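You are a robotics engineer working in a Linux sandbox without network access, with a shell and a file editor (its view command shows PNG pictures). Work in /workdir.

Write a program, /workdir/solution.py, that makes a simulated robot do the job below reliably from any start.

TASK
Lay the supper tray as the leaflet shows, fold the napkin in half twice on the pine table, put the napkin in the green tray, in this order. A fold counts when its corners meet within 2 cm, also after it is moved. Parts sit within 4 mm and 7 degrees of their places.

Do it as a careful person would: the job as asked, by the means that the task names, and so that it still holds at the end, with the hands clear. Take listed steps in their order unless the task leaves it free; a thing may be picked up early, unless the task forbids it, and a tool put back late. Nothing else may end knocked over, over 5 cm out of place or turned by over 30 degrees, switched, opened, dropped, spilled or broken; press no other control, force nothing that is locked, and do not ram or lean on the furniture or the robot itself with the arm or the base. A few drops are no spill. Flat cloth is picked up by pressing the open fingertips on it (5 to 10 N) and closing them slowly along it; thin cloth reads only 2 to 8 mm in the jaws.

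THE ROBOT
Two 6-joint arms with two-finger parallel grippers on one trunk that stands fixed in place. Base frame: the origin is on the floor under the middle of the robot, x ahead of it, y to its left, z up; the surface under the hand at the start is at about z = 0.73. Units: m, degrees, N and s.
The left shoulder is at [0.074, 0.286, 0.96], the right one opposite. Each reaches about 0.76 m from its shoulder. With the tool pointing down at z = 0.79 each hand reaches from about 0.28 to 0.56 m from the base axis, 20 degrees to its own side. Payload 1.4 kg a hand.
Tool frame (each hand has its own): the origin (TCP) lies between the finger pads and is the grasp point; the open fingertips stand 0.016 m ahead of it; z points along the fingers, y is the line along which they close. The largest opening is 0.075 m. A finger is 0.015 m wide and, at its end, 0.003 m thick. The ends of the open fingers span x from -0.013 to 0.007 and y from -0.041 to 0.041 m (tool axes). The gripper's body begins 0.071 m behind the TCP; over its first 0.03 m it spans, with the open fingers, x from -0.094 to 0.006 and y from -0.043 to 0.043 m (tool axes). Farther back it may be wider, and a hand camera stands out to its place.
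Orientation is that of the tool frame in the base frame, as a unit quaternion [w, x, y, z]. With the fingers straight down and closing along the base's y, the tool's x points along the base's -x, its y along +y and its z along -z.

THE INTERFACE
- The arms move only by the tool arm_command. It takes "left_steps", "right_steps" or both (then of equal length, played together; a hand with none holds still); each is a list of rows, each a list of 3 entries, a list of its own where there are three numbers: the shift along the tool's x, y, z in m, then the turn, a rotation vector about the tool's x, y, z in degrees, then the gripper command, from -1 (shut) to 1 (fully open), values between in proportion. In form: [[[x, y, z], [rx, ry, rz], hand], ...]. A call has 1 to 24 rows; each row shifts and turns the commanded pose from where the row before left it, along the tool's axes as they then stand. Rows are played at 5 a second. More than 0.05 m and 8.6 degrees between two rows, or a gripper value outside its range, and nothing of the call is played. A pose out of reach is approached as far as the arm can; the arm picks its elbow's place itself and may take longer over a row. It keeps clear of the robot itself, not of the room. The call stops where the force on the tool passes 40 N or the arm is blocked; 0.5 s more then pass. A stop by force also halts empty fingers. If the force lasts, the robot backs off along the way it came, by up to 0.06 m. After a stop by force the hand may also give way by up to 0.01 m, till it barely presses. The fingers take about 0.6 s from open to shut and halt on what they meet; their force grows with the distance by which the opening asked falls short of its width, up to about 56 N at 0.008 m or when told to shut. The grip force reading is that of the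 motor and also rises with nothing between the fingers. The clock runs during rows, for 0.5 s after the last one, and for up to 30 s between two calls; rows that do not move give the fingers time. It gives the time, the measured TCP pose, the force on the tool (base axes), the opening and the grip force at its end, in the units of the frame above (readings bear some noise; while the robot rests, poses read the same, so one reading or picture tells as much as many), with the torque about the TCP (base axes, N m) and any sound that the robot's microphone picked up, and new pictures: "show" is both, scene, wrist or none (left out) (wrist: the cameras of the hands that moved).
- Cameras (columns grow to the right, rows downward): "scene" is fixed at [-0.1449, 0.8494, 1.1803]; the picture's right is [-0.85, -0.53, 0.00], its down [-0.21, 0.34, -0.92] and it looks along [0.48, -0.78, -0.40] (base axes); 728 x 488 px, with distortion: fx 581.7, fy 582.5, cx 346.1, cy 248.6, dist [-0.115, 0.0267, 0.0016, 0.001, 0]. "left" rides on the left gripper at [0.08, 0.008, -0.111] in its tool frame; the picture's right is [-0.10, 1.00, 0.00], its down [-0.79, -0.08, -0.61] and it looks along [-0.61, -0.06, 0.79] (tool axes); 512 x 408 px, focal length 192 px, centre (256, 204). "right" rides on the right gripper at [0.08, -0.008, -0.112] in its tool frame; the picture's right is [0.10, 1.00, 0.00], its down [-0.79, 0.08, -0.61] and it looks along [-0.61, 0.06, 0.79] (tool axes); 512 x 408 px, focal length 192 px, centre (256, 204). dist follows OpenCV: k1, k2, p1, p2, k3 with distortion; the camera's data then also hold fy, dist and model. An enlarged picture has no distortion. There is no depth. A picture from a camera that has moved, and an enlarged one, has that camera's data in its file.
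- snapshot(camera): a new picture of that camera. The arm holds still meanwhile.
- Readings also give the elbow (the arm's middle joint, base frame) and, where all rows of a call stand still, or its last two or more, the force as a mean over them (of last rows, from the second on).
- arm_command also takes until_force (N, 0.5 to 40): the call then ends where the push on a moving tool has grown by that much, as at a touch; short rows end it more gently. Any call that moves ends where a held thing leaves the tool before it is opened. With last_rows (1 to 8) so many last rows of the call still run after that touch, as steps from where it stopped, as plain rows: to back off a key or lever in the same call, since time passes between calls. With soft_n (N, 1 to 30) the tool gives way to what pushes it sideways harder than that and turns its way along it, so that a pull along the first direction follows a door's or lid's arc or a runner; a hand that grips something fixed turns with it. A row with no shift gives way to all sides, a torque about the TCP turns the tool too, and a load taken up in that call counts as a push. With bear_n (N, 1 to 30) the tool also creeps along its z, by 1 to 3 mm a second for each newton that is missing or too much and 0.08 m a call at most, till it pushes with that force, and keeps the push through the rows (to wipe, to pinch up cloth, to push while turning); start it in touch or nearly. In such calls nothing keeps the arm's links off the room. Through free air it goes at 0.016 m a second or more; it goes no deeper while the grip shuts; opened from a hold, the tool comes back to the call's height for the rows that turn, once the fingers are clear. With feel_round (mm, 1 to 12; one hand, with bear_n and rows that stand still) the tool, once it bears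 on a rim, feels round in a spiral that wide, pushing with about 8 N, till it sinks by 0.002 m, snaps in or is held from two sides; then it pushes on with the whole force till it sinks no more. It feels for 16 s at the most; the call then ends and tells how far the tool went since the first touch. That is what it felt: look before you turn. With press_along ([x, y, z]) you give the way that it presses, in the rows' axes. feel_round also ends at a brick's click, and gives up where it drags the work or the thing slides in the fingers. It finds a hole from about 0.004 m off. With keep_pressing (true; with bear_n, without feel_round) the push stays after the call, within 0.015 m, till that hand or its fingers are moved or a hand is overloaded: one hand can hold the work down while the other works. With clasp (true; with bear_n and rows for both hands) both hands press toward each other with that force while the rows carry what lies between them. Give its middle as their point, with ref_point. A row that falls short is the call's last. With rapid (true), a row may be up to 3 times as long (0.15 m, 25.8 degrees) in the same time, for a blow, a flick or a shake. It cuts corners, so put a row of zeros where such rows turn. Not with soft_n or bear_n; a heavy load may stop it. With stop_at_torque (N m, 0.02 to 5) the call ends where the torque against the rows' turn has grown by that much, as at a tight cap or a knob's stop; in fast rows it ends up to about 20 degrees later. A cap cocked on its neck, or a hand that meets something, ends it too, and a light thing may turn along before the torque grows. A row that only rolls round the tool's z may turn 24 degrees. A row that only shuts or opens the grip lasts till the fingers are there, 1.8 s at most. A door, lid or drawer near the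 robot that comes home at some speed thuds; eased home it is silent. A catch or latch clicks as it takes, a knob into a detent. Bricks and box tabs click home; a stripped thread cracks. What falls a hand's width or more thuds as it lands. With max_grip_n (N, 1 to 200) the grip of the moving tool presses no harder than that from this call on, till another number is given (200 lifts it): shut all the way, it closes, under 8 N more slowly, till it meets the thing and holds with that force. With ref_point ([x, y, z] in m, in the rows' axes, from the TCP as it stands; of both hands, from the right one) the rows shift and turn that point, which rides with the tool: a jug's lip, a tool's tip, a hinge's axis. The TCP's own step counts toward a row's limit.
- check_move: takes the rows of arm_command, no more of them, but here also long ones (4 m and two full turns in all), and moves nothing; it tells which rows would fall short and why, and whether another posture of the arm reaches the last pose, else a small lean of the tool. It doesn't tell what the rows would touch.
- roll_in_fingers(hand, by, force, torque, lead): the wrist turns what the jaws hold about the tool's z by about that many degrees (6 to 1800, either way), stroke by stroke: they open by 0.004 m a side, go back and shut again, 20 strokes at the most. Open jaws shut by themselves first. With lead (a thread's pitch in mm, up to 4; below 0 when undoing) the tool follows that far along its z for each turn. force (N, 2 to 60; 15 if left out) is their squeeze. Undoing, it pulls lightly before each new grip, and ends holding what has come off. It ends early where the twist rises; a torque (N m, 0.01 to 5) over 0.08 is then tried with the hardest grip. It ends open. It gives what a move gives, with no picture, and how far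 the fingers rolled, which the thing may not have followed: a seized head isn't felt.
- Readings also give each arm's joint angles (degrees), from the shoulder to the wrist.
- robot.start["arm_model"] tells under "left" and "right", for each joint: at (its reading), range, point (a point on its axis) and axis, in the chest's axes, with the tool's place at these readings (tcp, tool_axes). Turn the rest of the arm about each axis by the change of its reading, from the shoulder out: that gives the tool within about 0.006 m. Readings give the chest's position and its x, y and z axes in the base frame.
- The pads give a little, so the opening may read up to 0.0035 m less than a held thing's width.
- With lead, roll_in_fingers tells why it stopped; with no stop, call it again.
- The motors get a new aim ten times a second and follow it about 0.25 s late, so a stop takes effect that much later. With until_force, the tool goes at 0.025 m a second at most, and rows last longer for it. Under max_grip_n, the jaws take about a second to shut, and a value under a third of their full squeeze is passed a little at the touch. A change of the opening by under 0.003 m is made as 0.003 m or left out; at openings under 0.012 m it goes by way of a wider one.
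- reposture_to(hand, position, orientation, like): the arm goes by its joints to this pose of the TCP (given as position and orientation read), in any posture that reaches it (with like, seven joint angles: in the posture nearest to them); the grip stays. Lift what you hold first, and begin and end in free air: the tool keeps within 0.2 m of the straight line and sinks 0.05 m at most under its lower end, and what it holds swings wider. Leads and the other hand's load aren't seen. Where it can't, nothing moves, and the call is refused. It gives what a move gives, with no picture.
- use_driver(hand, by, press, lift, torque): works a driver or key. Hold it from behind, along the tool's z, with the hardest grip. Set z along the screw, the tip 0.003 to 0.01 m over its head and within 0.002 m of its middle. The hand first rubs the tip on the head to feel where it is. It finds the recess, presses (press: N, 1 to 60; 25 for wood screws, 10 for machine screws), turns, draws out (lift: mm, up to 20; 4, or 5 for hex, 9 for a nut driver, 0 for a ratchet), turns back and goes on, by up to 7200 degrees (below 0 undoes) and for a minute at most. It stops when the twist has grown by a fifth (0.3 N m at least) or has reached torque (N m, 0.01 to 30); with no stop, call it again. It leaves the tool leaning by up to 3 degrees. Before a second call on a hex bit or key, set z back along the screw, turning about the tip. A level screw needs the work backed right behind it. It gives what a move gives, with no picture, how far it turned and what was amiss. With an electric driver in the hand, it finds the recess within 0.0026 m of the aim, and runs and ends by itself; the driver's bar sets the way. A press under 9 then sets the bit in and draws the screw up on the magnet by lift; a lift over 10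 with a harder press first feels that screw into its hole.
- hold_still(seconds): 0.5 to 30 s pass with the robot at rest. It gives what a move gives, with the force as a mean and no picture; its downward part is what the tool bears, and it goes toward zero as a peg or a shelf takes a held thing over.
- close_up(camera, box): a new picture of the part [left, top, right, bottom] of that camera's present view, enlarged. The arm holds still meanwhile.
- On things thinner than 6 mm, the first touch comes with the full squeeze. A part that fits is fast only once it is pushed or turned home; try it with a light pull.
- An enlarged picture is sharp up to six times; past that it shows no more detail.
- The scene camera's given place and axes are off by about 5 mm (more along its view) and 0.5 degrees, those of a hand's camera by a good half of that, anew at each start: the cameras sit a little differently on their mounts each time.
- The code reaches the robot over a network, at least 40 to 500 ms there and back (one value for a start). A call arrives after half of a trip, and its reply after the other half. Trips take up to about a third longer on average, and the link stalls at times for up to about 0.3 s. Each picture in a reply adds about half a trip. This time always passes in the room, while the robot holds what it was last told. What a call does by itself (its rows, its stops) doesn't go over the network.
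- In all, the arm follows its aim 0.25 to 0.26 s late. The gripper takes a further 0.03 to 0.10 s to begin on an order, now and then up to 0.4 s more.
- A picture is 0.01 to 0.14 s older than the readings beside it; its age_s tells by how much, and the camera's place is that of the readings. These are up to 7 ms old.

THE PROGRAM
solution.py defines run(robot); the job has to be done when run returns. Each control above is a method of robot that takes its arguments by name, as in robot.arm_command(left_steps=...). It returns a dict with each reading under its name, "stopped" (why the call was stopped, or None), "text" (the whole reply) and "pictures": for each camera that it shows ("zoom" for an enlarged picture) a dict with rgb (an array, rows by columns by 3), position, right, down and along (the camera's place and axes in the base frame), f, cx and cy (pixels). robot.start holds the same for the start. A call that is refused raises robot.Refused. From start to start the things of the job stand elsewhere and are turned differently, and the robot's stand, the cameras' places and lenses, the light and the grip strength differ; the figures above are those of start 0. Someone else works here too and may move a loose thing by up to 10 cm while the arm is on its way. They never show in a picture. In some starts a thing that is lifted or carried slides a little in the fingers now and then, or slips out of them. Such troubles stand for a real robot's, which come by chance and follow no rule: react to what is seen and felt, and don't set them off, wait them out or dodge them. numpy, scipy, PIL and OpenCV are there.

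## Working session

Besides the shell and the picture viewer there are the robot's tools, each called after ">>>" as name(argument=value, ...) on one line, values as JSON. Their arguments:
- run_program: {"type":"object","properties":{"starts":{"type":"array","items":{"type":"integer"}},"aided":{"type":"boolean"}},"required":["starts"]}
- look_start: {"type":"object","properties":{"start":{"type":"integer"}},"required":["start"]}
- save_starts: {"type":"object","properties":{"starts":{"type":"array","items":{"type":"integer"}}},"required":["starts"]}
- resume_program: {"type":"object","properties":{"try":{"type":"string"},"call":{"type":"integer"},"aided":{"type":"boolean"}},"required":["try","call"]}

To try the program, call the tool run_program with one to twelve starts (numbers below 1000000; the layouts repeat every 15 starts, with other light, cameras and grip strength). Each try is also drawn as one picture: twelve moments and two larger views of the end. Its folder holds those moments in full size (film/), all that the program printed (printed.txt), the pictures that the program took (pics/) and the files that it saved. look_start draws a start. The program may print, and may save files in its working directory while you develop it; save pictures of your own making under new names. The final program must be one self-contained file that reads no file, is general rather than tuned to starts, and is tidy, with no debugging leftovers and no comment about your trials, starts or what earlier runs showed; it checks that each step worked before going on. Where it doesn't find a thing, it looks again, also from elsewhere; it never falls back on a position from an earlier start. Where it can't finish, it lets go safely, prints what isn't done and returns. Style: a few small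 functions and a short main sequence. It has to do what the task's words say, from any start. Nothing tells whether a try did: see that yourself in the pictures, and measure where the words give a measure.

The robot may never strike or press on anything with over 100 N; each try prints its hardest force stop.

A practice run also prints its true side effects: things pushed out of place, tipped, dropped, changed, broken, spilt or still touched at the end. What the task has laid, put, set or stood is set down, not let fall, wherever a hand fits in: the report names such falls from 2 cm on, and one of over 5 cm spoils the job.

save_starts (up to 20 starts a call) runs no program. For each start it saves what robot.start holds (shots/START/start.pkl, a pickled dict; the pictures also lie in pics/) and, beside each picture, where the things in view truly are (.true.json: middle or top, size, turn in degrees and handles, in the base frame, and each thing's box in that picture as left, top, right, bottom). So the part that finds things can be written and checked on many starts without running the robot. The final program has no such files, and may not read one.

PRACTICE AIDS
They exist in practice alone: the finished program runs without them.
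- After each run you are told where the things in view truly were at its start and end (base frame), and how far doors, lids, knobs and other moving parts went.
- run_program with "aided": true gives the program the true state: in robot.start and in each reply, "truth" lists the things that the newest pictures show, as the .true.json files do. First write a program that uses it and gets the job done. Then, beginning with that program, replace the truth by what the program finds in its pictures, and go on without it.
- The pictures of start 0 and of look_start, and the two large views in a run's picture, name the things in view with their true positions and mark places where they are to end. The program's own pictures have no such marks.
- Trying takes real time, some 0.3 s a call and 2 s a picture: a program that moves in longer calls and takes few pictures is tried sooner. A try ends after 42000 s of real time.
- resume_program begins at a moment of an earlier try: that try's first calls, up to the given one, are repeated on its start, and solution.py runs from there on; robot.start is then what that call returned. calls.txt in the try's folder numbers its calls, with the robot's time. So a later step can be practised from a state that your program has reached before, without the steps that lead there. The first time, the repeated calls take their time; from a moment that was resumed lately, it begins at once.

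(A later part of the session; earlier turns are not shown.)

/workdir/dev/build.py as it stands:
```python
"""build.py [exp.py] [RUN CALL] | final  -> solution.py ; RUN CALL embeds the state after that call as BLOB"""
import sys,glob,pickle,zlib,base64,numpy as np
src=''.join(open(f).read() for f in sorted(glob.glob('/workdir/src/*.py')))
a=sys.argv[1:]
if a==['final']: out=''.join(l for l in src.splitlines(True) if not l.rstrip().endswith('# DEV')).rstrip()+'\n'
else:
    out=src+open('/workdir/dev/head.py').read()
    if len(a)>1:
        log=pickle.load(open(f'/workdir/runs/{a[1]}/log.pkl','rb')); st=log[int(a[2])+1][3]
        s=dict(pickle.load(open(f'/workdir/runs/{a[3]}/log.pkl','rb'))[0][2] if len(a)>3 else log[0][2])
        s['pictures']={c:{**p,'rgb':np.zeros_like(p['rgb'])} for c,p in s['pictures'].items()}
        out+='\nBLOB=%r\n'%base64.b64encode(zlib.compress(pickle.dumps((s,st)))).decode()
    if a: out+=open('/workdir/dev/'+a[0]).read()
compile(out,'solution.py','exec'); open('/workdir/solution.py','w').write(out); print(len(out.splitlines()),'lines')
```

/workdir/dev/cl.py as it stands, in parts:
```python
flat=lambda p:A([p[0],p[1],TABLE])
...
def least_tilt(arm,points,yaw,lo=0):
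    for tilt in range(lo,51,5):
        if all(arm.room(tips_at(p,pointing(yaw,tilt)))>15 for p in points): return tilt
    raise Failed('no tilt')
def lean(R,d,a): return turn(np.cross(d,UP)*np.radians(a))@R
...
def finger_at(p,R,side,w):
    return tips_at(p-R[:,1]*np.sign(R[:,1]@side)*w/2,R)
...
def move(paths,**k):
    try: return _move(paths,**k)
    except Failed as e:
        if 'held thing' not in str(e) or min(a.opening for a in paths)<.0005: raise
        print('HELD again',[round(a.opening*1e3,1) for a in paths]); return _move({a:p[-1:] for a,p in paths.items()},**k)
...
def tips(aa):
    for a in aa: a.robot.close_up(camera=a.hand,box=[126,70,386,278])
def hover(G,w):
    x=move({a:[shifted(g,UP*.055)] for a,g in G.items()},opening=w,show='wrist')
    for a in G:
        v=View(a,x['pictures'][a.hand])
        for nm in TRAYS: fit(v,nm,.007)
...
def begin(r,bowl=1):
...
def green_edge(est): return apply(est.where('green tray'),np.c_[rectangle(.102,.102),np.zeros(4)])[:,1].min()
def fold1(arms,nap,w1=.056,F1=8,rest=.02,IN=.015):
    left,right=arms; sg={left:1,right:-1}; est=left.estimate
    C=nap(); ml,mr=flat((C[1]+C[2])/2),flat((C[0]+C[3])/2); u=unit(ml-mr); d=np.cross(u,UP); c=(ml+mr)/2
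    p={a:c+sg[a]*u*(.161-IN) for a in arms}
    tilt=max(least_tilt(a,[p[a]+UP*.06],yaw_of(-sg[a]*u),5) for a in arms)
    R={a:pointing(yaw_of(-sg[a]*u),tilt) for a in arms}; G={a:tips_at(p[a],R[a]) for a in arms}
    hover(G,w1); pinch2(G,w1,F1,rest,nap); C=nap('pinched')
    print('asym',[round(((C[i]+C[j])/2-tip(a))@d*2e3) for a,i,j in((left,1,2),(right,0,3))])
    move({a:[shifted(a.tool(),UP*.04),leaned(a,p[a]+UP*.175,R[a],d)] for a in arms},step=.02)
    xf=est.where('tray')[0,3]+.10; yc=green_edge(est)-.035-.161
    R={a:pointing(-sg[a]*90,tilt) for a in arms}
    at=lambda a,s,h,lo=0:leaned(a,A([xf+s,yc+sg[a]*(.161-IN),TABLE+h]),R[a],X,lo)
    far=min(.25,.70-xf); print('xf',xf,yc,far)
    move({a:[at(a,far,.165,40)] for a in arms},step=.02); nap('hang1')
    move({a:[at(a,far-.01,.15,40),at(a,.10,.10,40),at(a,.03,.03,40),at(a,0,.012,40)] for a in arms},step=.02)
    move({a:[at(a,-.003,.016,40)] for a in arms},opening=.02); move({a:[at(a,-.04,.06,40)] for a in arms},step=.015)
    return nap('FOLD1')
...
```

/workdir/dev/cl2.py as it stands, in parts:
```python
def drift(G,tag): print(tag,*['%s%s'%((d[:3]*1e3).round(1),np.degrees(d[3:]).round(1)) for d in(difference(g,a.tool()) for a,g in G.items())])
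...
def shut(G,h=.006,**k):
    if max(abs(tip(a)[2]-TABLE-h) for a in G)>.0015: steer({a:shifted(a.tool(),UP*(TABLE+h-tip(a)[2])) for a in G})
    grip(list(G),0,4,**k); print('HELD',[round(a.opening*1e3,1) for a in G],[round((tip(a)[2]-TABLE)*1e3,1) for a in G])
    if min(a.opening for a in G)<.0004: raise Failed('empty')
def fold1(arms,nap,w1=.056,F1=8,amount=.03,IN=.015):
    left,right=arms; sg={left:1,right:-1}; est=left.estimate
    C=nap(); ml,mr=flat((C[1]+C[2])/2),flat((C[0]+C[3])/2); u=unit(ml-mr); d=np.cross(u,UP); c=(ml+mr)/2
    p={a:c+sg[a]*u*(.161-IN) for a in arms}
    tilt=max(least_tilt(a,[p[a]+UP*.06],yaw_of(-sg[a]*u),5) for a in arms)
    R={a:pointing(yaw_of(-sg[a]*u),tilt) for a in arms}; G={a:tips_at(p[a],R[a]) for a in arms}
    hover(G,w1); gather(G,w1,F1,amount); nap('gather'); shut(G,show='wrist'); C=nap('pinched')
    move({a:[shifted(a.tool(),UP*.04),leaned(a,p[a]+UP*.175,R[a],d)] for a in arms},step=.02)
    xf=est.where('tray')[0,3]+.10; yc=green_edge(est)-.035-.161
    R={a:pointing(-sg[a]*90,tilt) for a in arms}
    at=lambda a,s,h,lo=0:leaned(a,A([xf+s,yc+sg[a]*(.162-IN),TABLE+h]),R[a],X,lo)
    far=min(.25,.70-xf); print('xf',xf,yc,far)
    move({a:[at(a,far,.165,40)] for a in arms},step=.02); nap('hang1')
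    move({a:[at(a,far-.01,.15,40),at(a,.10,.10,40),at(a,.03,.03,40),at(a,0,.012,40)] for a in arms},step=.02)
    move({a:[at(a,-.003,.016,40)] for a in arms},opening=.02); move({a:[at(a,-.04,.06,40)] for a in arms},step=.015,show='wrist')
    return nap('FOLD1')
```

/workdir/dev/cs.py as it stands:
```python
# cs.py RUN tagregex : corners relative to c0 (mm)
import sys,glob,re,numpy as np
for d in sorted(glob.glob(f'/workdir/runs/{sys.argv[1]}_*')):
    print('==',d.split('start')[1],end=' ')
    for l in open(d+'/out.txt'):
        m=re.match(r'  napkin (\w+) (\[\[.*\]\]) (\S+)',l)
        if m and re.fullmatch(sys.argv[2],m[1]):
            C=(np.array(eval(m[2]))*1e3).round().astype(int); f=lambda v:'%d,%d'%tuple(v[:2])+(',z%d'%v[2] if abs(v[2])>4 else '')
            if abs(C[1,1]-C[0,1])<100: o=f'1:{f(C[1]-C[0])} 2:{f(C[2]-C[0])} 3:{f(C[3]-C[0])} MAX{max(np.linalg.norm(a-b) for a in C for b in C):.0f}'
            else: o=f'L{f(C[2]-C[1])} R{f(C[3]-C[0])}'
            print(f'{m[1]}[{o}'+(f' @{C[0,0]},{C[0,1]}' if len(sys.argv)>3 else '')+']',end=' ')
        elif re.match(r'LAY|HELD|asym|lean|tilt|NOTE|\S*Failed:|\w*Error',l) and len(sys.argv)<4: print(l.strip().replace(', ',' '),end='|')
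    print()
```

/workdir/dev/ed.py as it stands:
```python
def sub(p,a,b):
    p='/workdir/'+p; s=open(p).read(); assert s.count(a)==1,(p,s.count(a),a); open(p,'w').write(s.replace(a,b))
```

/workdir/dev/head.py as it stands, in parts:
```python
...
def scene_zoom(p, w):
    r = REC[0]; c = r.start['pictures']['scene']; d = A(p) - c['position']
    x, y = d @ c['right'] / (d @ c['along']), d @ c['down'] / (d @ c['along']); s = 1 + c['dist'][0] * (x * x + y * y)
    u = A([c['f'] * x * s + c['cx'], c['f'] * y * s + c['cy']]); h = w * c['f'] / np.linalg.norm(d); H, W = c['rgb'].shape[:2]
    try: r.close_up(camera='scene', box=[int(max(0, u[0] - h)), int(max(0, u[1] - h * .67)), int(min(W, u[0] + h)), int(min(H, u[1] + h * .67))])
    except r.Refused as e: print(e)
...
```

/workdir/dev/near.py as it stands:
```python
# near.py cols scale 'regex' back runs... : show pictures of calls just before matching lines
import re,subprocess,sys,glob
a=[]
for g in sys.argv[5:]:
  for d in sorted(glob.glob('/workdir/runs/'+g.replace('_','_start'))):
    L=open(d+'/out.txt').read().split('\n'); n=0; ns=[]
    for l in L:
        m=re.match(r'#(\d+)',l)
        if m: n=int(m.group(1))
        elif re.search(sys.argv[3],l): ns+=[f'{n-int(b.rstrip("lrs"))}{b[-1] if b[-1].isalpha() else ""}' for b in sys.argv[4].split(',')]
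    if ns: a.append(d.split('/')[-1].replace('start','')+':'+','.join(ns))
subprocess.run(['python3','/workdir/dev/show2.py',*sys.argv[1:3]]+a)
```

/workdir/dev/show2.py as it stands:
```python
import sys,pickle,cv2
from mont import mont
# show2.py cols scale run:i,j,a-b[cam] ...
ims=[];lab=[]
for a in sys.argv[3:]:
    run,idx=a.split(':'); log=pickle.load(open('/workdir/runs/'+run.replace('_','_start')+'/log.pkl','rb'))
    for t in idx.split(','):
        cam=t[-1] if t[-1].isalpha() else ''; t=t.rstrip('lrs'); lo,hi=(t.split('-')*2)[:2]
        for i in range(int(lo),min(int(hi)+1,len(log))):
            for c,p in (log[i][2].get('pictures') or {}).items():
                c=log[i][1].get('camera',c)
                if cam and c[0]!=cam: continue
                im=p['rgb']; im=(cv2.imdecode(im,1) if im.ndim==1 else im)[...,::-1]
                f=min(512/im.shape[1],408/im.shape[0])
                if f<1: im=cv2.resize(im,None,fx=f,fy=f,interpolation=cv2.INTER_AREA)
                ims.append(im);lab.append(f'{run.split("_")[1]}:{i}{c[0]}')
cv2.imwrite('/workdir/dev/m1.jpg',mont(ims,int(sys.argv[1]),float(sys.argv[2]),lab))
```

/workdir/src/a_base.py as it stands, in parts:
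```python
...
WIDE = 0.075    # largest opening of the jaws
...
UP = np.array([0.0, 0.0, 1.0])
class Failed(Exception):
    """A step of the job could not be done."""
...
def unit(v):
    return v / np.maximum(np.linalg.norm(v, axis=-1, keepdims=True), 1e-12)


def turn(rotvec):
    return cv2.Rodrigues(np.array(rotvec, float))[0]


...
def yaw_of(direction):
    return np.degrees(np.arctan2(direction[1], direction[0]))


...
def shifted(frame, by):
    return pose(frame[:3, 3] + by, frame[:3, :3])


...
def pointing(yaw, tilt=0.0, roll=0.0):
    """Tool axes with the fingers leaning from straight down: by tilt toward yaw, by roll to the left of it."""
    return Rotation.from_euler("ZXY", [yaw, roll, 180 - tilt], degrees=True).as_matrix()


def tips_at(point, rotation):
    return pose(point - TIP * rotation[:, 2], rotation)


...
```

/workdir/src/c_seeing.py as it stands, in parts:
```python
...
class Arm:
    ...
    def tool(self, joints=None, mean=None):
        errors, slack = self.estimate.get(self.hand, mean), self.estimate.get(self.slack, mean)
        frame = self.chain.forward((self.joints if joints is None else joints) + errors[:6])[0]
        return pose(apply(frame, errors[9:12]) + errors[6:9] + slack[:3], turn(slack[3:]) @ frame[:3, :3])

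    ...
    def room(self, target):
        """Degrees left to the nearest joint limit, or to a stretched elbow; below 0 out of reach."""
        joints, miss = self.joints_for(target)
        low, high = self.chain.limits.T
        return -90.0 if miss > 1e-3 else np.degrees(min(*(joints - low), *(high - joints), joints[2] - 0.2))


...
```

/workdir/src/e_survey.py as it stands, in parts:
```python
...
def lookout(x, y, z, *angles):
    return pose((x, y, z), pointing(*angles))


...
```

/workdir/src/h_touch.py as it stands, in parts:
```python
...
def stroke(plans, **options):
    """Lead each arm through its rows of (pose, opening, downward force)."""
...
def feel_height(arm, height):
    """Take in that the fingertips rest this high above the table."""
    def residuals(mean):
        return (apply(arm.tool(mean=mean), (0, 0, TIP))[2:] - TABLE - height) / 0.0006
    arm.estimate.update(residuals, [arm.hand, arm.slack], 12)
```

>>> run_program(starts=[30,37,38,45,52,53,60,67,68], aided=true)

```text
start 30: the program ran to its end; ended at 215 s after 123 calls; force stops 0; side effects: none; picture: runs/021_start30/film.png
truly, at the start (base frame, m): rice bowl middle [0.555, -0.229, 0.757], turned 175.0 degrees; relish dish middle [0.62, -0.396, 0.743], turned 120.0 degrees; tea cup middle [0.498, -0.352, 0.759], turned 41.0 degrees; long chopstick middle [0.271, 0.068, 0.747], turned 75.0 degrees; long chopstick middle [0.308, 0.058, 0.747], turned 75.0 degrees; napkin middle [0.53, 0.02, 0.73], its own corners [[0.693, -0.151, 0.731], [0.698, 0.172, 0.731], [0.376, 0.184, 0.731], [0.37, -0.138, 0.731]], 100% lying open; pine table top [0.598, -0.01, 0.73], turned 90.0 degrees; basket top [0.486, 0.309, 0.735], turned -77.0 degrees; chopstick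 stand middle [0.29, 0.063, 0.736], turned -105.0 degrees; supper tray middle [0.333, -0.285, 0.742], turned -90.0 degrees; green tray middle [0.486, 0.309, 0.745], turned -77.0 degrees
truly, at the end (base frame, m): rice bowl middle [0.351, -0.205, 0.766], turned -153.0 degrees; relish dish middle [0.62, -0.396, 0.743], turned 120.0 degrees; long chopstick middle [0.271, 0.068, 0.747], turned 75.0 degrees; long chopstick middle [0.308, 0.058, 0.747], turned 75.0 degrees; napkin middle [0.514, 0.05, 0.734], its own corners [[0.604, -0.025, 0.731], [0.575, -0.031, 0.731], [0.556, -0.055, 0.731], [0.585, -0.024, 0.731]], 30% lying open; pine table top [0.598, -0.01, 0.73], turned 90.0 degrees; basket top [0.486, 0.309, 0.735], turned -77.0 degrees; chopstick stand middle [0.29, 0.063, 0.736], turned -105.0 degrees; green tray middle [0.486, 0.309, 0.745], turned -77.0 degrees; supper tray middle [0.332, -0.286, 0.742], turned -90.0 degrees; supper tray leaflet middle [0.827, -0.09, 0.863], turned -89.0 degrees

start 37: the program ran to its end; ended at 143 s after 87 calls; force stops 0; side effects: none; picture: runs/021_start37/film.png
truly, at the start (base frame, m): rice bowl middle [0.62, -0.2, 0.757], turned -170.0 degrees; relish dish middle [0.544, -0.357, 0.743], turned 109.0 degrees; tea cup middle [0.695, -0.385, 0.759], turned 22.0 degrees; long chopstick middle [0.29, 0.008, 0.747], turned 87.0 degrees; long chopstick middle [0.328, 0.005, 0.747], turned 87.0 degrees; napkin middle [0.507, 0.036, 0.731], its own corners [[0.673, -0.132, 0.731], [0.672, 0.191, 0.731], [0.351, 0.195, 0.735], [0.35, -0.124, 0.731]], 100% lying open; pine table top [0.648, -0.01, 0.73], turned 90.0 degrees; basket top [0.482, 0.301, 0.735], turned -89.0 degrees;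 chopstick stand middle [0.309, 0.006, 0.736], turned -93.0 degrees; supper tray middle [0.383, -0.285, 0.742], turned -90.0 degrees; green tray middle [0.482, 0.301, 0.745], turned -89.0 degrees
truly, at the end (base frame, m): rice bowl middle [0.403, -0.207, 0.762], turned -147.0 degrees; relish dish middle [0.544, -0.357, 0.743], turned 109.0 degrees; tea cup middle [0.695, -0.385, 0.759], turned 22.0 degrees; long chopstick middle [0.29, 0.008, 0.747], turned 87.0 degrees; long chopstick middle [0.328, 0.005, 0.747], turned 87.0 degrees; napkin middle [0.569, 0.045, 0.734], its own corners [[0.669, -0.026, 0.731], [0.645, -0.009, 0.73], [0.623, -0.037, 0.731], [0.652, -0.033, 0.731]], 29% lying open; pine table top [0.648, -0.01, 0.73], turned 90.0 degrees; basket top [0.482, 0.301, 0.735], turned -89.0 degrees; chopstick stand middle [0.309, 0.006, 0.736], turned -93.0 degrees; green tray middle [0.482, 0.301, 0.745], turned -89.0 degrees; supper tray middle [0.383, -0.285, 0.742], turned -90.0 degrees; supper tray leaflet middle [0.9, -0.092, 0.863], turned -88.0 degrees

start 38: the program ran to its end; ended at 139 s after 93 calls; force stops 0; side effects: none; picture: runs/021_start38/film.png
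truly, at the start (base frame, m): rice bowl middle [0.533, -0.195, 0.757], turned -135.0 degrees; relish dish middle [0.445, -0.322, 0.743], turned 145.0 degrees; tea cup middle [0.55, -0.338, 0.759], turned -26.0 degrees; long chopstick middle [0.235, 0.055, 0.747], turned 88.0 degrees; long chopstick middle [0.273, 0.053, 0.747], turned 88.0 degrees; napkin middle [0.487, 0.024, 0.731], its own corners [[0.653, -0.145, 0.731], [0.654, 0.178, 0.731], [0.331, 0.186, 0.731], [0.33, -0.137, 0.731]], 100% lying open; pine table top [0.548, -0.01, 0.73], turned 90.0 degrees; basket top [0.354, 0.319, 0.735], turned -100.0 degrees; chopstick stand middle [0.254, 0.054, 0.736], turned -92.0 degrees; supper tray middle [0.283, -0.285, 0.742], turned -90.0 degrees; green tray middle [0.354, 0.319, 0.745], turned -100.0 degrees
truly, at the end (base frame, m): rice bowl middle [0.305, -0.207, 0.762], turned -126.0 degrees; relish dish middle [0.445, -0.322, 0.743], turned 145.0 degrees; tea cup middle [0.55, -0.338, 0.759], turned -26.0 degrees; long chopstick middle [0.235, 0.055, 0.747], turned 88.0 degrees; long chopstick middle [0.273, 0.053, 0.747], turned 88.0 degrees; napkin middle [0.479, 0.054, 0.734], its own corners [[0.583, 0.007, 0.731], [0.57, 0.013, 0.731], [0.571, -0.014, 0.731], [0.57, 0.004, 0.732]], 28% lying open; pine table top [0.548, -0.01, 0.73], turned 90.0 degrees; basket top [0.354, 0.319, 0.735], turned -100.0 degrees; chopstick stand middle [0.254, 0.054, 0.736], turned -92.0 degrees; green tray middle [0.354, 0.319, 0.745], turned -100.0 degrees; supper tray middle [0.283, -0.285, 0.742], turned -90.0 degrees; supper tray leaflet middle [0.761, -0.09, 0.863], turned -81.0 degrees

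start 45: the program ran to its end; ended at 211 s after 129 calls; force stops 0; side effects: none; picture: runs/021_start45/film.png
truly, at the start (base frame, m): rice bowl middle [0.555, -0.229, 0.757], turned 175.0 degrees; relish dish middle [0.62, -0.396, 0.743], turned 120.0 degrees; tea cup middle [0.498, -0.352, 0.759], turned 41.0 degrees; long chopstick middle [0.271, 0.068, 0.747], turned 75.0 degrees; long chopstick middle [0.308, 0.058, 0.747], turned 75.0 degrees; napkin middle [0.53, 0.02, 0.73], its own corners [[0.693, -0.151, 0.731], [0.698, 0.172, 0.731], [0.376, 0.184, 0.731], [0.37, -0.138, 0.731]], 100% lying open; pine table top [0.598, -0.01, 0.73], turned 90.0 degrees; basket top [0.486, 0.309, 0.735], turned -77.0 degrees; chopstick stand middle [0.29, 0.063, 0.736], turned -105.0 degrees; supper tray middle [0.333, -0.285, 0.742], turned -90.0 degrees; green tray middle [0.486, 0.309, 0.745], turned -77.0 degrees
truly, at the end (base frame, m): rice bowl middle [0.352, -0.204, 0.767], turned -143.0 degrees; relish dish middle [0.62, -0.396, 0.743], turned 120.0 degrees; long chopstick middle [0.271, 0.068, 0.747], turned 75.0 degrees; long chopstick middle [0.308, 0.058, 0.747], turned 75.0 degrees; napkin middle [0.508, 0.06, 0.735], its own corners [[0.601, -0.018, 0.731], [0.6, 0.011, 0.731], [0.559, -0.034, 0.731], [0.571, -0.017, 0.731]], 28% lying open; pine table top [0.598, -0.01, 0.73], turned 90.0 degrees; basket top [0.486, 0.309, 0.735], turned -77.0 degrees; chopstick stand middle [0.29, 0.063, 0.736], turned -105.0 degrees; green tray middle [0.486, 0.309, 0.745], turned -77.0 degrees; supper tray middle [0.333, -0.285, 0.742], turned -90.0 degrees; supper tray leaflet middle [0.827, -0.09, 0.863], turned -89.0 degrees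; mailer leaflet middle [0.577, 0.205, 0.498], turned -90.0 degrees

start 52: the program ran to its end; ended at 201 s after 101 calls; force stops 0; side effects: none; picture: runs/021_start52/film.png
truly, at the start (base frame, m): rice bowl middle [0.62, -0.2, 0.757], turned -170.0 degrees; relish dish middle [0.544, -0.357, 0.743], turned 109.0 degrees; tea cup middle [0.695, -0.385, 0.759], turned 22.0 degrees; long chopstick middle [0.29, 0.008, 0.747], turned 87.0 degrees; long chopstick middle [0.328, 0.005, 0.747], turned 87.0 degrees; napkin middle [0.507, 0.036, 0.731], its own corners [[0.673, -0.132, 0.731], [0.672, 0.191, 0.731], [0.351, 0.195, 0.735], [0.35, -0.124, 0.731]], 100% lying open; pine table top [0.648, -0.01, 0.73], turned 90.0 degrees; basket top [0.482, 0.301, 0.735], turned -89.0 degrees; chopstick stand middle [0.309, 0.006, 0.736], turned -93.0 degrees; supper tray middle [0.383, -0.285, 0.742], turned -90.0 degrees; green tray middle [0.482, 0.301, 0.745], turned -89.0 degrees
truly, at the end (base frame, m): rice bowl middle [0.405, -0.207, 0.762], turned -151.0 degrees; relish dish middle [0.544, -0.357, 0.743], turned 109.0 degrees; tea cup middle [0.695, -0.385, 0.759], turned 22.0 degrees; long chopstick middle [0.29, 0.008, 0.747], turned 87.0 degrees; long chopstick middle [0.328, 0.005, 0.747], turned 87.0 degrees; napkin middle [0.569, 0.061, 0.734], its own corners [[0.64, -0.008, 0.732], [0.596, 0.041, 0.731], [0.661, -0.024, 0.731], [0.635, -0.011, 0.732]], 30% lying open; pine table top [0.648, -0.01, 0.73], turned 90.0 degrees; basket top [0.482, 0.301, 0.735], turned -89.0 degrees; chopstick stand middle [0.309, 0.006, 0.736], turned -93.0 degrees; green tray middle [0.482, 0.301, 0.745], turned -89.0 degrees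; supper tray middle [0.383, -0.285, 0.742], turned -90.0 degrees; supper tray leaflet middle [0.9, -0.092, 0.863], turned -88.0 degrees

start 53: the program ran to its end; ended at 134 s after 83 calls; force stops 0; side effects: none; picture: runs/021_start53/film.png
truly, at the start (base frame, m): rice bowl middle [0.533, -0.195, 0.757], turned -135.0 degrees; relish dish middle [0.445, -0.322, 0.743], turned 145.0 degrees; tea cup middle [0.55, -0.338, 0.759], turned -26.0 degrees; long chopstick middle [0.235, 0.055, 0.747], turned 88.0 degrees; long chopstick middle [0.273, 0.053, 0.747], turned 88.0 degrees; napkin middle [0.487, 0.024, 0.731], its own corners [[0.653, -0.145, 0.731], [0.654, 0.178, 0.731], [0.331, 0.186, 0.731], [0.33, -0.137, 0.731]], 100% lying open; pine table top [0.548, -0.01, 0.73], turned 90.0 degrees; basket top [0.354, 0.319, 0.735], turned -100.0 degrees; chopstick stand middle [0.254, 0.054, 0.736], turned -92.0 degrees; supper tray middle [0.283, -0.285, 0.742], turned -90.0 degrees; green tray middle [0.354, 0.319, 0.745], turned -100.0 degrees
truly, at the end (base frame, m): rice bowl middle [0.305, -0.209, 0.762], turned -132.0 degrees; relish dish middle [0.445, -0.322, 0.743], turned 145.0 degrees; tea cup middle [0.55, -0.338, 0.759], turned -26.0 degrees; long chopstick middle [0.235, 0.055, 0.747], turned 88.0 degrees; long chopstick middle [0.273, 0.053, 0.747], turned 88.0 degrees; napkin middle [0.463, 0.042, 0.736], its own corners [[0.563, -0.031, 0.731], [0.536, -0.016, 0.731], [0.524, -0.016, 0.731], [0.529, -0.048, 0.731]], 29% lying open; pine table top [0.548, -0.01, 0.73], turned 90.0 degrees; basket top [0.354, 0.319, 0.735], turned -100.0 degrees; chopstick stand middle [0.254, 0.054, 0.736], turned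 -92.0 degrees; green tray middle [0.354, 0.319, 0.745], turned -100.0 degrees; supper tray middle [0.283, -0.285, 0.742], turned -90.0 degrees; supper tray leaflet middle [0.761, -0.09, 0.863], turned -81.0 degrees

start 60: the program ran to its end; ended at 232 s after 148 calls; force stops 0; side effects: none; picture: runs/021_start60/film.png
truly, at the start (base frame, m): rice bowl middle [0.555, -0.229, 0.757], turned 175.0 degrees; relish dish middle [0.62, -0.396, 0.743], turned 120.0 degrees; tea cup middle [0.498, -0.352, 0.759], turned 41.0 degrees; long chopstick middle [0.271, 0.068, 0.747], turned 75.0 degrees; long chopstick middle [0.308, 0.058, 0.747], turned 75.0 degrees; napkin middle [0.53, 0.02, 0.73], its own corners [[0.693, -0.151, 0.731], [0.698, 0.172, 0.731], [0.376, 0.184, 0.731], [0.37, -0.138, 0.731]], 100% lying open; pine table top [0.598, -0.01, 0.73], turned 90.0 degrees; basket top [0.486, 0.309, 0.735], turned -77.0 degrees; supper tray middle [0.333, -0.285, 0.742], turned -90.0 degrees; chopstick stand middle [0.29, 0.063, 0.736], turned -105.0 degrees; green tray middle [0.486, 0.309, 0.745], turned -77.0 degrees
truly, at the end (base frame, m): rice bowl middle [0.353, -0.207, 0.765], turned -121.0 degrees; relish dish middle [0.62, -0.396, 0.743], turned 120.0 degrees; tea cup middle [0.498, -0.352, 0.759], turned 41.0 degrees; long chopstick middle [0.271, 0.068, 0.747], turned 75.0 degrees; long chopstick middle [0.308, 0.058, 0.747], turned 75.0 degrees; napkin middle [0.55, 0.013, 0.743], its own corners [[0.597, -0.034, 0.743], [0.591, -0.039, 0.741], [0.626, 0.149, 0.742], [0.563, -0.128, 0.731]], 30% lying open; basket top [0.486, 0.309, 0.735], turned -77.0 degrees; chopstick stand middle [0.29, 0.063, 0.736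], turned -105.0 degrees; green tray middle [0.486, 0.309, 0.745], turned -77.0 degrees; supper tray middle [0.332, -0.286, 0.742], turned -90.0 degrees; supper tray leaflet middle [0.827, -0.09, 0.863], turned -89.0 degrees

start 67: the program ran to its end; ended at 156 s after 102 calls; force stops 0; side effects: none; picture: runs/021_start67/film.png
truly, at the start (base frame, m): rice bowl middle [0.62, -0.2, 0.757], turned -170.0 degrees; relish dish middle [0.544, -0.357, 0.743], turned 109.0 degrees; tea cup middle [0.695, -0.385, 0.759], turned 22.0 degrees; long chopstick middle [0.29, 0.008, 0.747], turned 87.0 degrees; long chopstick middle [0.328, 0.005, 0.747], turned 87.0 degrees; napkin middle [0.507, 0.036, 0.731], its own corners [[0.673, -0.132, 0.731], [0.672, 0.191, 0.731], [0.351, 0.195, 0.735], [0.35, -0.124, 0.731]], 100% lying open; pine table top [0.648, -0.01, 0.73], turned 90.0 degrees; basket top [0.482, 0.301, 0.735], turned -89.0 degrees; chopstick stand middle [0.309, 0.006, 0.736], turned -93.0 degrees; supper tray middle [0.383, -0.285, 0.742], turned -90.0 degrees; green tray middle [0.482, 0.301, 0.745], turned -89.0 degrees
truly, at the end (base frame, m): rice bowl middle [0.405, -0.206, 0.762], turned -142.0 degrees; relish dish middle [0.544, -0.357, 0.743], turned 109.0 degrees; tea cup middle [0.695, -0.385, 0.759], turned 22.0 degrees; long chopstick middle [0.29, 0.008, 0.747], turned 87.0 degrees; long chopstick middle [0.328, 0.005, 0.747], turned 87.0 degrees; napkin middle [0.571, 0.056, 0.742], its own corners [[0.645, -0.011, 0.731], [0.629, 0.003, 0.731], [0.619, -0.025, 0.731], [0.639, -0.012, 0.731]], 21% lying open; pine table top [0.648, -0.01, 0.73], turned 90.0 degrees; basket top [0.482, 0.301, 0.735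], turned -89.0 degrees; chopstick stand middle [0.309, 0.006, 0.736], turned -93.0 degrees; green tray middle [0.482, 0.301, 0.745], turned -89.0 degrees; supper tray middle [0.383, -0.285, 0.742], turned -90.0 degrees; supper tray leaflet middle [0.9, -0.092, 0.863], turned -88.0 degrees

start 68: the program ran to its end; ended at 175 s after 93 calls; force stops 0; side effects: none; picture: runs/021_start68/film.png
truly, at the start (base frame, m): rice bowl middle [0.533, -0.195, 0.757], turned -135.0 degrees; relish dish middle [0.445, -0.322, 0.743], turned 145.0 degrees; tea cup middle [0.55, -0.338, 0.759], turned -26.0 degrees; long chopstick middle [0.235, 0.055, 0.747], turned 88.0 degrees; long chopstick middle [0.273, 0.053, 0.747], turned 88.0 degrees; napkin middle [0.487, 0.024, 0.731], its own corners [[0.653, -0.145, 0.731], [0.654, 0.178, 0.731], [0.331, 0.186, 0.731], [0.33, -0.137, 0.731]], 100% lying open; pine table top [0.548, -0.01, 0.73], turned 90.0 degrees; basket top [0.354, 0.319, 0.735], turned -100.0 degrees; chopstick stand middle [0.254, 0.054, 0.736], turned -92.0 degrees; supper tray middle [0.283, -0.285, 0.742], turned -90.0 degrees; green tray middle [0.354, 0.319, 0.745], turned -100.0 degrees; supper tray leaflet middle [0.761, -0.09, 0.863], turned -81.0 degrees
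truly, at the end (base frame, m): rice bowl middle [0.306, -0.207, 0.762], turned -130.0 degrees; relish dish middle [0.445, -0.322, 0.743], turned 145.0 degrees; tea cup middle [0.55, -0.338, 0.759], turned -26.0 degrees; long chopstick middle [0.235, 0.055, 0.747], turned 88.0 degrees; long chopstick middle [0.273, 0.053, 0.747], turned 88.0 degrees; napkin middle [0.464, 0.059, 0.735], its own corners [[0.552, -0.017, 0.731], [0.515, -0.021, 0.731], [0.517, -0.042, 0.731], [0.548, -0.011, 0.731]], 28% lying open; pine table top [0.548, -0.01, 0.73], turned 90.0 degrees; basket top [0.354, 0.319, 0.735], turned -100.0 degrees; chopstick stand middle [0.254, 0.054, 0.736], turned -92.0 degrees; green tray middle [0.354, 0.319, 0.745], turned -100.0 degrees; supper tray middle [0.283, -0.285, 0.742], turned -90.0 degrees; supper tray leaflet middle [0.761, -0.09, 0.863], turned -81.0 degrees
```

```bash
cd /workdir/dev; python3 cs.py 021 'gather|pinched|FOLD1|far|near|hang|FOLD2'; for s in 30 37 38; do grep -E '^(touch|open)' ../runs/021_start$s/out.txt | sed 's/  */ /g' | head -9; done; python3 near.py 6 0.6 'napkin (far|near|hang|FOLD2)' 0 '021_3*' '021_4*' '021_5*'
```

```text
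== 30 LAY 0.056 6 0.06 8 [0.02 0.08 0.135]|gather[L-294,11 R-290,11] HELD [1.8 1.8] [np.float64(6.3) np.float64(5.5)]|pinched[L-288,14 R-282,17] FOLD1[L-4,10 R0,10] tilt 30|HELD [8.0] [np.float64(13.9)]|far[L-15,23 R-9,0] HELD 2.1|near[L-13,21 R-9,3] hang[1:-23,52,z-22 2:-39,49,z-47 3:-20,32,z-12 MAX78] FOLD2[1:-29,-6 2:-48,-30 3:-19,1 MAX57] 
== 37 LAY 0.056 9 0.06 8 [0.135]|gather[L-294,4 R-290,7] HELD [1.9 1.9] [np.float64(6.6) np.float64(6.5)]|pinched[L-289,5 R-284,10] FOLD1[L-3,9 R-1,10] tilt 35|HELD [3.0] [np.float64(9.6)]|far[L-12,26 R-10,-1] HELD 1.9|near[L-11,24 R-10,0] hang[1:-25,43 2:-36,23,z-20 3:-16,14,z-10 MAX50] FOLD2[1:-24,17 2:-46,-11 3:-17,-7 MAX47] 
== 38 LAY 0.052 6 0.06 5 [0.02 0.08 0.135]|gather[L-292,6 R-291,7] HELD [1.8 1.8] [np.float64(5.2) np.float64(7.0)]|pinched[L-288,6 R-280,7] FOLD1[L0,7 R0,9] tilt 10|HELD [2.6] [np.float64(5.9)]|far[L-9,24 R-9,2] HELD 1.5|near[L-6,25 R-10,1] hang[1:-3,15,z-5 2:-13,9,z-28 3:-14,8 MAX32] FOLD2[1:-13,6 2:-12,-21 3:-13,-3 MAX27] 
== 45 LAY 0.06 6 0.066 12 [0.02 0.06 0.1 0.135]|gather[L-291,13 R-289,13] HELD [1.5 1.9] [np.float64(8.3) np.float64(5.8)]|pinched[L-296,19 R-283,20] FOLD1[L-27,19 R-2,21] tilt 30|HELD [2.9] [np.float64(9.1)]|far[L-34,43 R-16,4] HELD 2.1|near[L-31,38 R-16,8] hang[1:-10,3,z7 2:-37,4,z-31 3:-42,-2,z-9 MAX48] FOLD2[1:-1,29 2:-42,-16 3:-30,1 MAX61] 
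== 52 LAY 0.056 4 0.06 4 [0.02 0.06 0.1 0.135]|gather[L-288,1,z8 R-291,4] HELD [2.1 1.8] [np.float64(8.9) np.float64(8.9)]|pinched[L-268,-6,z15 R-285,0] FOLD1[L21,-2 R0,-1] tilt 35|HELD [10.2] [np.float64(5.4)]|far[L17,4 R-2,-6] HELD 1.5|near[L11,17 R1,-1] hang[1:0,50,z5 2:17,45,z-17 3:0,10 MAX51] FOLD2[1:-44,49 2:21,-16 3:-5,-3 MAX92] 
== 53 LAY 0.056 6 0.06 14 [0.135]|gather[L-294,10 R-290,10] HELD [1.8 1.8] [np.float64(8.6) np.float64(9.0)]|pinched[L-288,9 R-283,9] FOLD1[L-3,8 R-1,11] tilt 15|HELD [9.4] [np.float64(8.1)]|far[L-10,24 R-4,9] HELD 1.7|near[L-10,21 R-9,7] hang[1:-12,18,z8 2:-27,23,z-16 3:-27,-1,z-15 MAX39] FOLD2[1:-27,15 2:-39,15 3:-34,-17 MAX42] 
== 60 LAY 0.052 9 0.056 8 [0.04 0.135]|gather[L-291,11 R-291,12] HELD [1.8 1.8] [np.float64(5.4) np.float64(6.0)]|pinched[L-287,12 R-285,13] FOLD1[L-1,7 R-1,7] tilt 30|HELD [10.9] [np.float64(7.8)]|far[L-1,9 R-5,1] HELD 0.0|near[L-5,19 R-6,4] hang[1:-19,2,z-23 2:14,248,z-30 3:1,-18,z-40 MAX267] FOLD2[1:-6,-5 2:29,183 3:-34,-94,z-12 MAX284] 
== 67 LAY 0.056 6 0.06 8 [0.02 0.06 0.1 0.135]|gather[L-297,5,z6 R-290,7] HELD [1.7 1.7] [np.float64(6.8) np.float64(6.0)]|pinched[L-287,5,z8 R-283,10] FOLD1[L-2,8 R1,10] tilt 35|HELD [2.9] [np.float64(12.1)]|far[L-4,18 R-6,2] HELD 0.0|near[L-2,20 R-8,2] hang[1:-18,30,z-8 2:-28,-9,z-22 3:-22,-9,z-10 MAX43] FOLD2[1:-16,14 2:-26,-14 3:-6,-1 MAX30] 
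== 68 LAY 0.06 9 0.066 8 [0.03 0.085 0.135]|gather[L-292,10 R-290,9] HELD [2.0 1.9] [np.float64(7.8) np.float64(9.7)]|pinched[L-288,11 R-282,13] FOLD1[L-2,9 R3,10] tilt 15|HELD [3.1] [np.float64(12.8)]|far[L-7,24 R-1,9] HELD 2.2|near[L-7,22 R1,9] hang[1:-17,32,z-12 2:-20,33,z-31 3:-11,23 MAX49] FOLD2[1:-37,-4 2:-35,-25 3:-4,6 MAX44] 
touch [ 0.8 -0.1 3.1][-0.1 -0.1 -0.1] [0. 1.3 2.3][ 0.3 0.1 -0.1]
touch1 [-1.6 0.3 0.1][0. 0.3 0.1] [-0. 0.4 0.7][ 0.2 -0.1 -0. ]
open [25.5, 24.1]
touch [3.2 0.9 0.6][ 0.3 -0.5 0.1]
touch1 [2.3 1.8 0.5][ 0.4 -0.3 -0. ]
open [29.0]
touch [-0.7 0.6 1.1][ 0.2 0.2 -0.3]
touch1 [-0.4 2.2 0.8][ 0.4 0.2 -0. ]
open [29.7]
touch [ 0.2 -0. 0.1][-0.4 0.2 0. ] [1. 0.4 0.8][-0.2 0.2 -0.1]
touch1 [-2.8 -0.4 -0.5][-0.3 0.8 0.2] [ 1. -0.3 -0.2][-0.4 0.4 -0.1]
open [26.6, 26.6]
touch [ 0.5 0.3 -2. ][ 0. 0.5 -0. ]
touch1 [2.2 1. 0.1][-0.3 -0. 0.2]
open [30.3]
touch [-0.1 0.4 -1.5][-0.4 0.1 0.1] [1. 2.3 1.3][-0.1 0. 0.4]
touch1 [-0.5 0.7 -0.2][-0.2 0.2 0.1] [ 1.1 0.7 -0. ][ 0. -0. -0.]
open [19.8, 20.2]
touch [ 1.7 -1.4 -0.4][ 0. -0.5 -0.1]
touch1 [ 1.3 -0.9 0.2][ 0.2 -0.3 -0.1]
open [28.8]
touch [ 1.6 0.3 -1.9][0.3 0.1 0.1]
touch1 [ 1.3 1.2 -0. ][ 0.2 0.2 -0. ]
open [28.4]
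```

View /workdir/dev/m1.jpg

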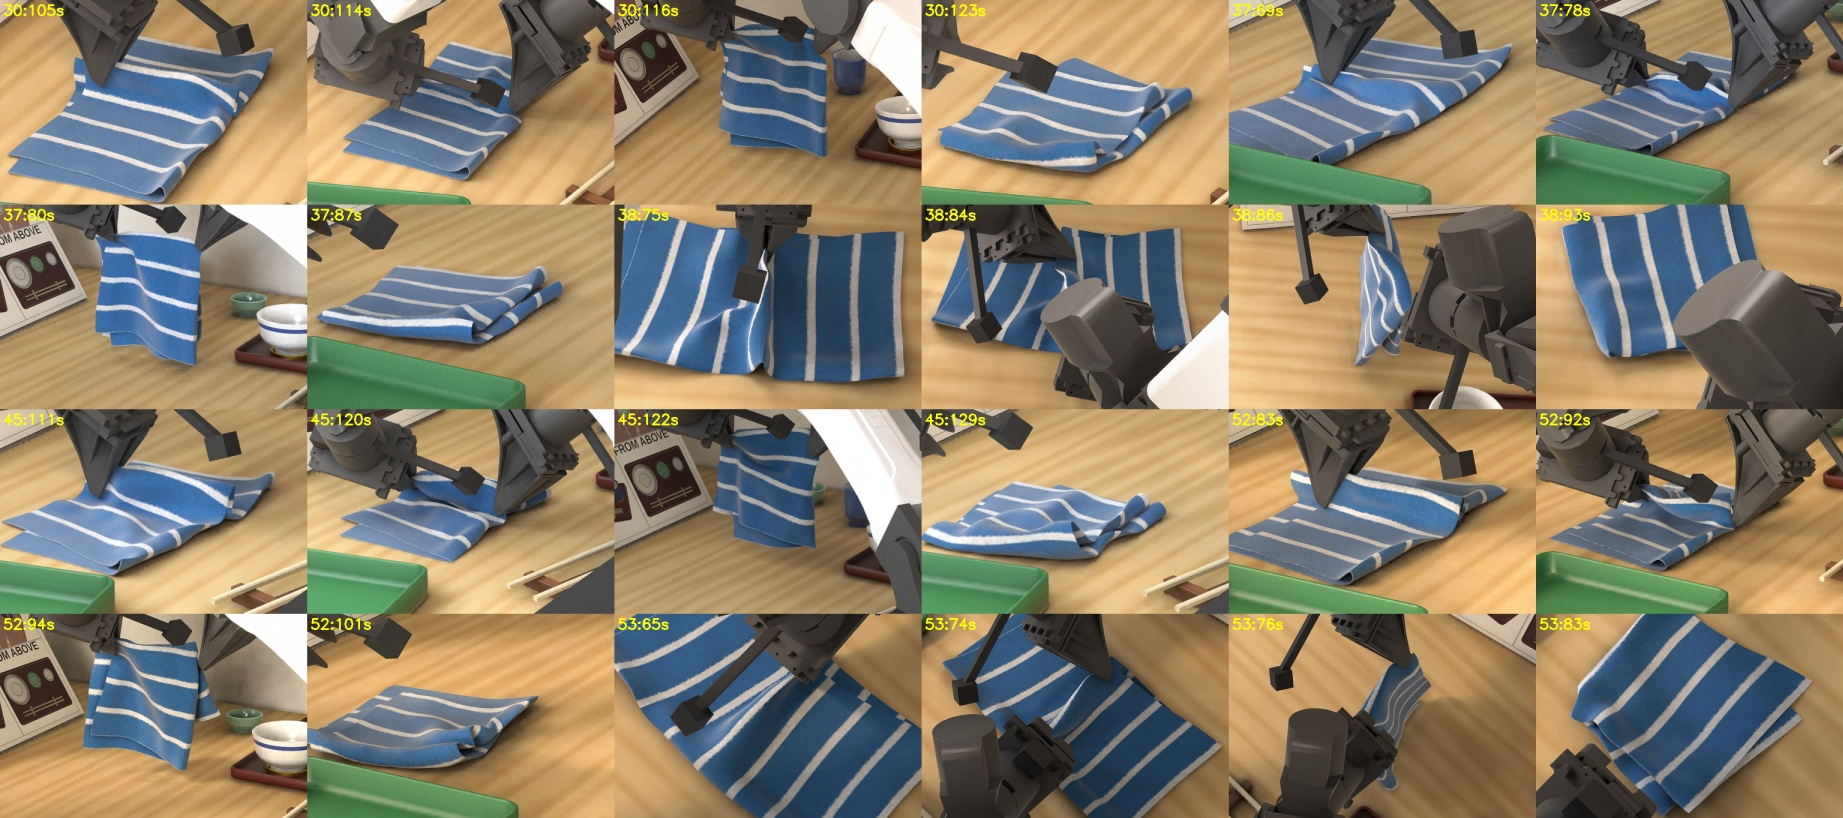

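```bash
cd /workdir
sed -i 's/\[round((tip(a)\[2\]-TABLE)\*1e3,1) for a in G\]/[float(round((tip(a)[2]-TABLE)*1e3,1)) for a in G]/' dev/cl2.py
grep -E "ERR|off |Trying|plan " runs/021_start30/out.txt | cut -c1-170 | head -40
```

```text
   off rice bowl [198.4 -22.6  -5.2] 0.4
   plan rice bowl 1.46 tilt 0 spins 75 75
   ERR rice bowl est-true [-0.5 -1.1  0.1] true-place [199.5 -22.   -5.2] tilt 0.1 0 yaw -0.4 175.0
   ERR rice bowl est-true [ 0.8 -0.1 -2.4] true-place [-4.5  2.  26.8] tilt 2.6 2 yaw 0.1 176.0
   ERR rice bowl est-true [ 0.2  0.1 -2.8] true-place [-0.5 -0.  18.8] tilt 0.3 1 yaw 0.1 176.0
   ERR rice bowl est-true [ 0.2  0.1 14.2] true-place [-0.5 -0.   1.8] tilt 0.3 1 yaw 0.1 176.0
   off rice bowl [-1.4  1.1 -1.9] 4.9
   plan rice bowl 1.46 tilt 0 spins -45 -45
   ERR rice bowl est-true [-1.3 -0.2 -1.1] true-place [-0.5 -0.  -0.2] tilt 0.4 0 yaw -0.0 176.0
   ERR rice bowl est-true [-0.4 -0.3 -1.4] true-place [-3.5 -4.  22.8] tilt 1.6 1 yaw -0.4 174.0
   ERR rice bowl est-true [-0.3 -0.8 -1.9] true-place [ 0.5 -0.  17.8] tilt 0.3 0 yaw 0.2 174.0
   ERR rice bowl est-true [-0.3 -0.8 14.1] true-place [ 0.5 -0.   1.8] tilt 0.3 0 yaw 0.2 174.0
   off rice bowl [-0.6 -0.2 -0.8] 0.4
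```

```bash
cd /workdir
python3 - <<'EOF'
import sys; sys.path.insert(0,'dev')
from ed import sub
sub('dev/cl2.py',"def fold1(arms,nap,w1=.056,F1=8,amount=.03,IN=.015):","def fold1(arms,nap,w1=.053,F1=8,amount=.031,IN=.015,LE=25):")
sub('dev/cl2.py','''at(a,.03,.03,40),at(a,0,.012,40)] for a in arms},step=.02)
    move({a:[at(a,-.003,.016,40)] for a in arms},opening=.02); move({a:[at(a,-.04,.06,40)] for a in arms},step=.015,show='wrist')''','''at(a,.03,.03,LE),at(a,0,.012,LE)] for a in arms},step=.02)
    move({a:[at(a,-.002,.016,LE)] for a in arms},opening=.016); move({a:[at(a,-.008,.04,LE),at(a,0,.09,LE)] for a in arms},step=.015,show='wrist')''')
sub('dev/cl2.py',"[0,3]+.10;","[0,3]+.11;")
EOF
cat >> dev/cl2.py <<'EOF'
def scoop3(a,e,nn,R,s=.047,m=.012,F=6,rest=.022,th=.0024):
    w=s+m
    P=lambda o:finger_at(e-nn*s+UP*th,lean(R,-nn,np.degrees(th/(o+.003))),-nn,o)
    hover({a:P(w)},w); move({a:[shifted(P(w),UP*.02)]},max_grip_n=200)
    stroke({a:[(shifted(P(w),UP*h),w,f) for h,f in((.012,0),(.005,0),(0,0),(0,F/2),(0,F))]}); drift({a:P(w)},'touch'); feel_height(a,th/2); tips([a])
    stroke({a:[(P(o),o,F) for o in np.linspace(w,rest,8)[1:]]}); drift({a:P(rest)},'touch1'); tips([a])
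    stroke({a:[(shifted(P(rest),UP*h),rest,f) for h,f in((0,F/2),(0,0),(.004,0))]}); shut([a],.005)
def under(a,path,nn,R,w=.035,F=1.5):
    """slide the lower finger over the table along path, then shut on it"""
    pt=lambda p,h=0,o=w:finger_at(p+UP*(h+.002),R,nn,o)
    move({a:[pt(path[0],.025)]},opening=w)
    stroke({a:[(pt(path[0],h),w,f) for h,f in((.014,0),(.006,0),(0,0),(0,F),(0,F))]}); drift({a:pt(path[0])},'touch'); tips([a])
    for p,q in zip(path,path[1:]):
        stroke({a:[(pt(x),w,F) for x in np.linspace(p,q,2+int(np.linalg.norm(q-p)/.008))[1:]]}); drift({a:pt(q)},'slid'); tips([a])
    stroke({a:[(pt(q,0,o),o,F*o/w) for o in np.linspace(w,0,7)[1:]]}); print('HELD',round(a.opening*1e3,1))
    if a.opening<.0004: raise Failed('empty')
EOF
cat > dev/e15b.py <<'EOF'
def main(r):
    est,arms,nap,k=begin(r); left,right=arms
    how,yw,hM,x0,x1,dep={30:('S',25,.06,.065,.13,.022),37:('S',30,.075,.07,.135,.022),38:('S',10,.06,.06,.13,.022),45:('F',15,.06,.06,.13,.022),
      52:('F',30,.075,.07,.125,.025),53:('F',0,.05,.055,.135,.02),60:('S',20,.045,.055,.125,.025),67:('F',15,.06,.06,.14,.022),68:('S',35,.075,.075,.14,.02)}[k]
    print('LAY',how,yw,hM,x0,x1,dep)
    C=fold1(arms,nap)
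    el,er=flat((C[1]+C[2])/2),flat((C[0]+C[3])/2); u=unit(el-er); d=np.cross(u,UP); M=el-d*.159; y0=yaw_of(d)
    ori=lambda a,t,l:lean(pointing(y0,t),u*(-1 if a is left else 1),l)
    move({left:[lookout(M[0]-.03,M[1]+.2,.88,0,10)],right:[lookout(M[0]-.05,M[1]-.2,.86,40,25)]},opening=WIDE,show='wrist')
    if how=='S':
        nn=turn(UP*np.radians(yw))@u; e=M+d*.012; R=pointing(y0+yw,least_tilt(right,[e+UP*.06],y0+yw,35)); scoop3(right,e,nn,R); g=M+d*.02-u*.04
    else:
        R=lean(pointing(y0+90,yw),d,48); g=M+d*.018-u*.018; hover({right:finger_at(g-d*.03,R,-d,.035)},.035); under(right,[g-d*.03,g],-d,R); g=M+d*.018-u*.018
    scene_zoom(M+d*.04,.12); nap('M')
    Ls=.161-(M-g)@u
    move({right:[shifted(right.tool(),UP*.02),tips_at(g-u*.005+UP*hM,ori(right,45,28))]},step=.012); scene_zoom(M+d*.04,.12); nap('up')
    R=ori(left,8,47); hover({left:finger_at(M+d*x0+u*.01,R,u,.035)},.035)
    under(left,[M+d*x0+u*.008,M+d*x0-u*(dep+.012),M+d*x1-u*dep],u,R); scene_zoom(M+d*.07,.12); nap('far')
    Lf=.161-dep; xn=(g-M)@d
    def both(pl,pr,ll=47):
        for t,ln in((10,25),(20,25),(25,30),(30,38),(35,48),(40,55)):
            a=tips_at(pl,ori(left,t,ll))
            if left.room(a)>8: break
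        for ln in range(ln+47-ll,60,5):
            b=tips_at(pr,ori(right,45,ln))
            if right.room(b)>8: break
        return a,b
    def go(P,**k): return move({left:[p[0] for p in P],right:[p[1] for p in P]},step=.012,**k)
    f=M+u*(green_edge(est)-.10-M[1])
    arc=lambda a,sl=0:both(*[f+d*x+(L-sl)*(u*np.cos(np.radians(a))+UP*np.sin(np.radians(a))) for x,L in((x1,Lf),(xn,Ls))])
    go([both(M+d*x1-u*(dep+.005)+UP*hM,g-u*.005+UP*hM),arc(55,.005)]); scene_zoom(f+d*.08+UP*.04,.17); C=nap('towed')
    er=flat((C[0]+C[3])/2); f=er-d*.159+u*.159
    go([arc(72),arc(90)],show='wrist'); scene_zoom(f+d*.08+UP*.05,.17); C=nap('half')
    Mr=flat((C[0]+C[3])/2)-d*.159
    end=lambda b,h:both(Mr+d*x1+u*(dep+b)+UP*h,Mr+d*xn+u*(.161-Ls+b)+UP*h)
    go([end(.07,.105),end(.025,.055),end(.008,.02)],show='wrist'); scene_zoom(Mr+u*.06+d*.08,.14); nap('down')
    move({a:[shifted(a.tool(),UP*.003)] for a in arms},opening=.022); scene_zoom(Mr+u*.06+d*.08,.14); nap('open')
    move({left:[shifted(left.tool(),-u*.045)],right:[shifted(right.tool(),-u*.06+UP*.004)]},step=.008)
    move({left:[shifted(left.tool(),UP*.06+u*.02)],right:[shifted(right.tool(),UP*.08)]},step=.02)
    move({left:[lookout(Mr[0]-.02,Mr[1]+.14,.88,0,15)],right:[lookout(.3,-.3,.93,30,0)]},opening=WIDE,show='wrist'); scene_zoom(Mr+u*.06+d*.08,.14); nap('FOLD2')
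EOF
cat dev/cl.py dev/cl2.py dev/e15b.py > dev/e15.py; python3 dev/build.py e15.py
```

```text
1265 lines
```

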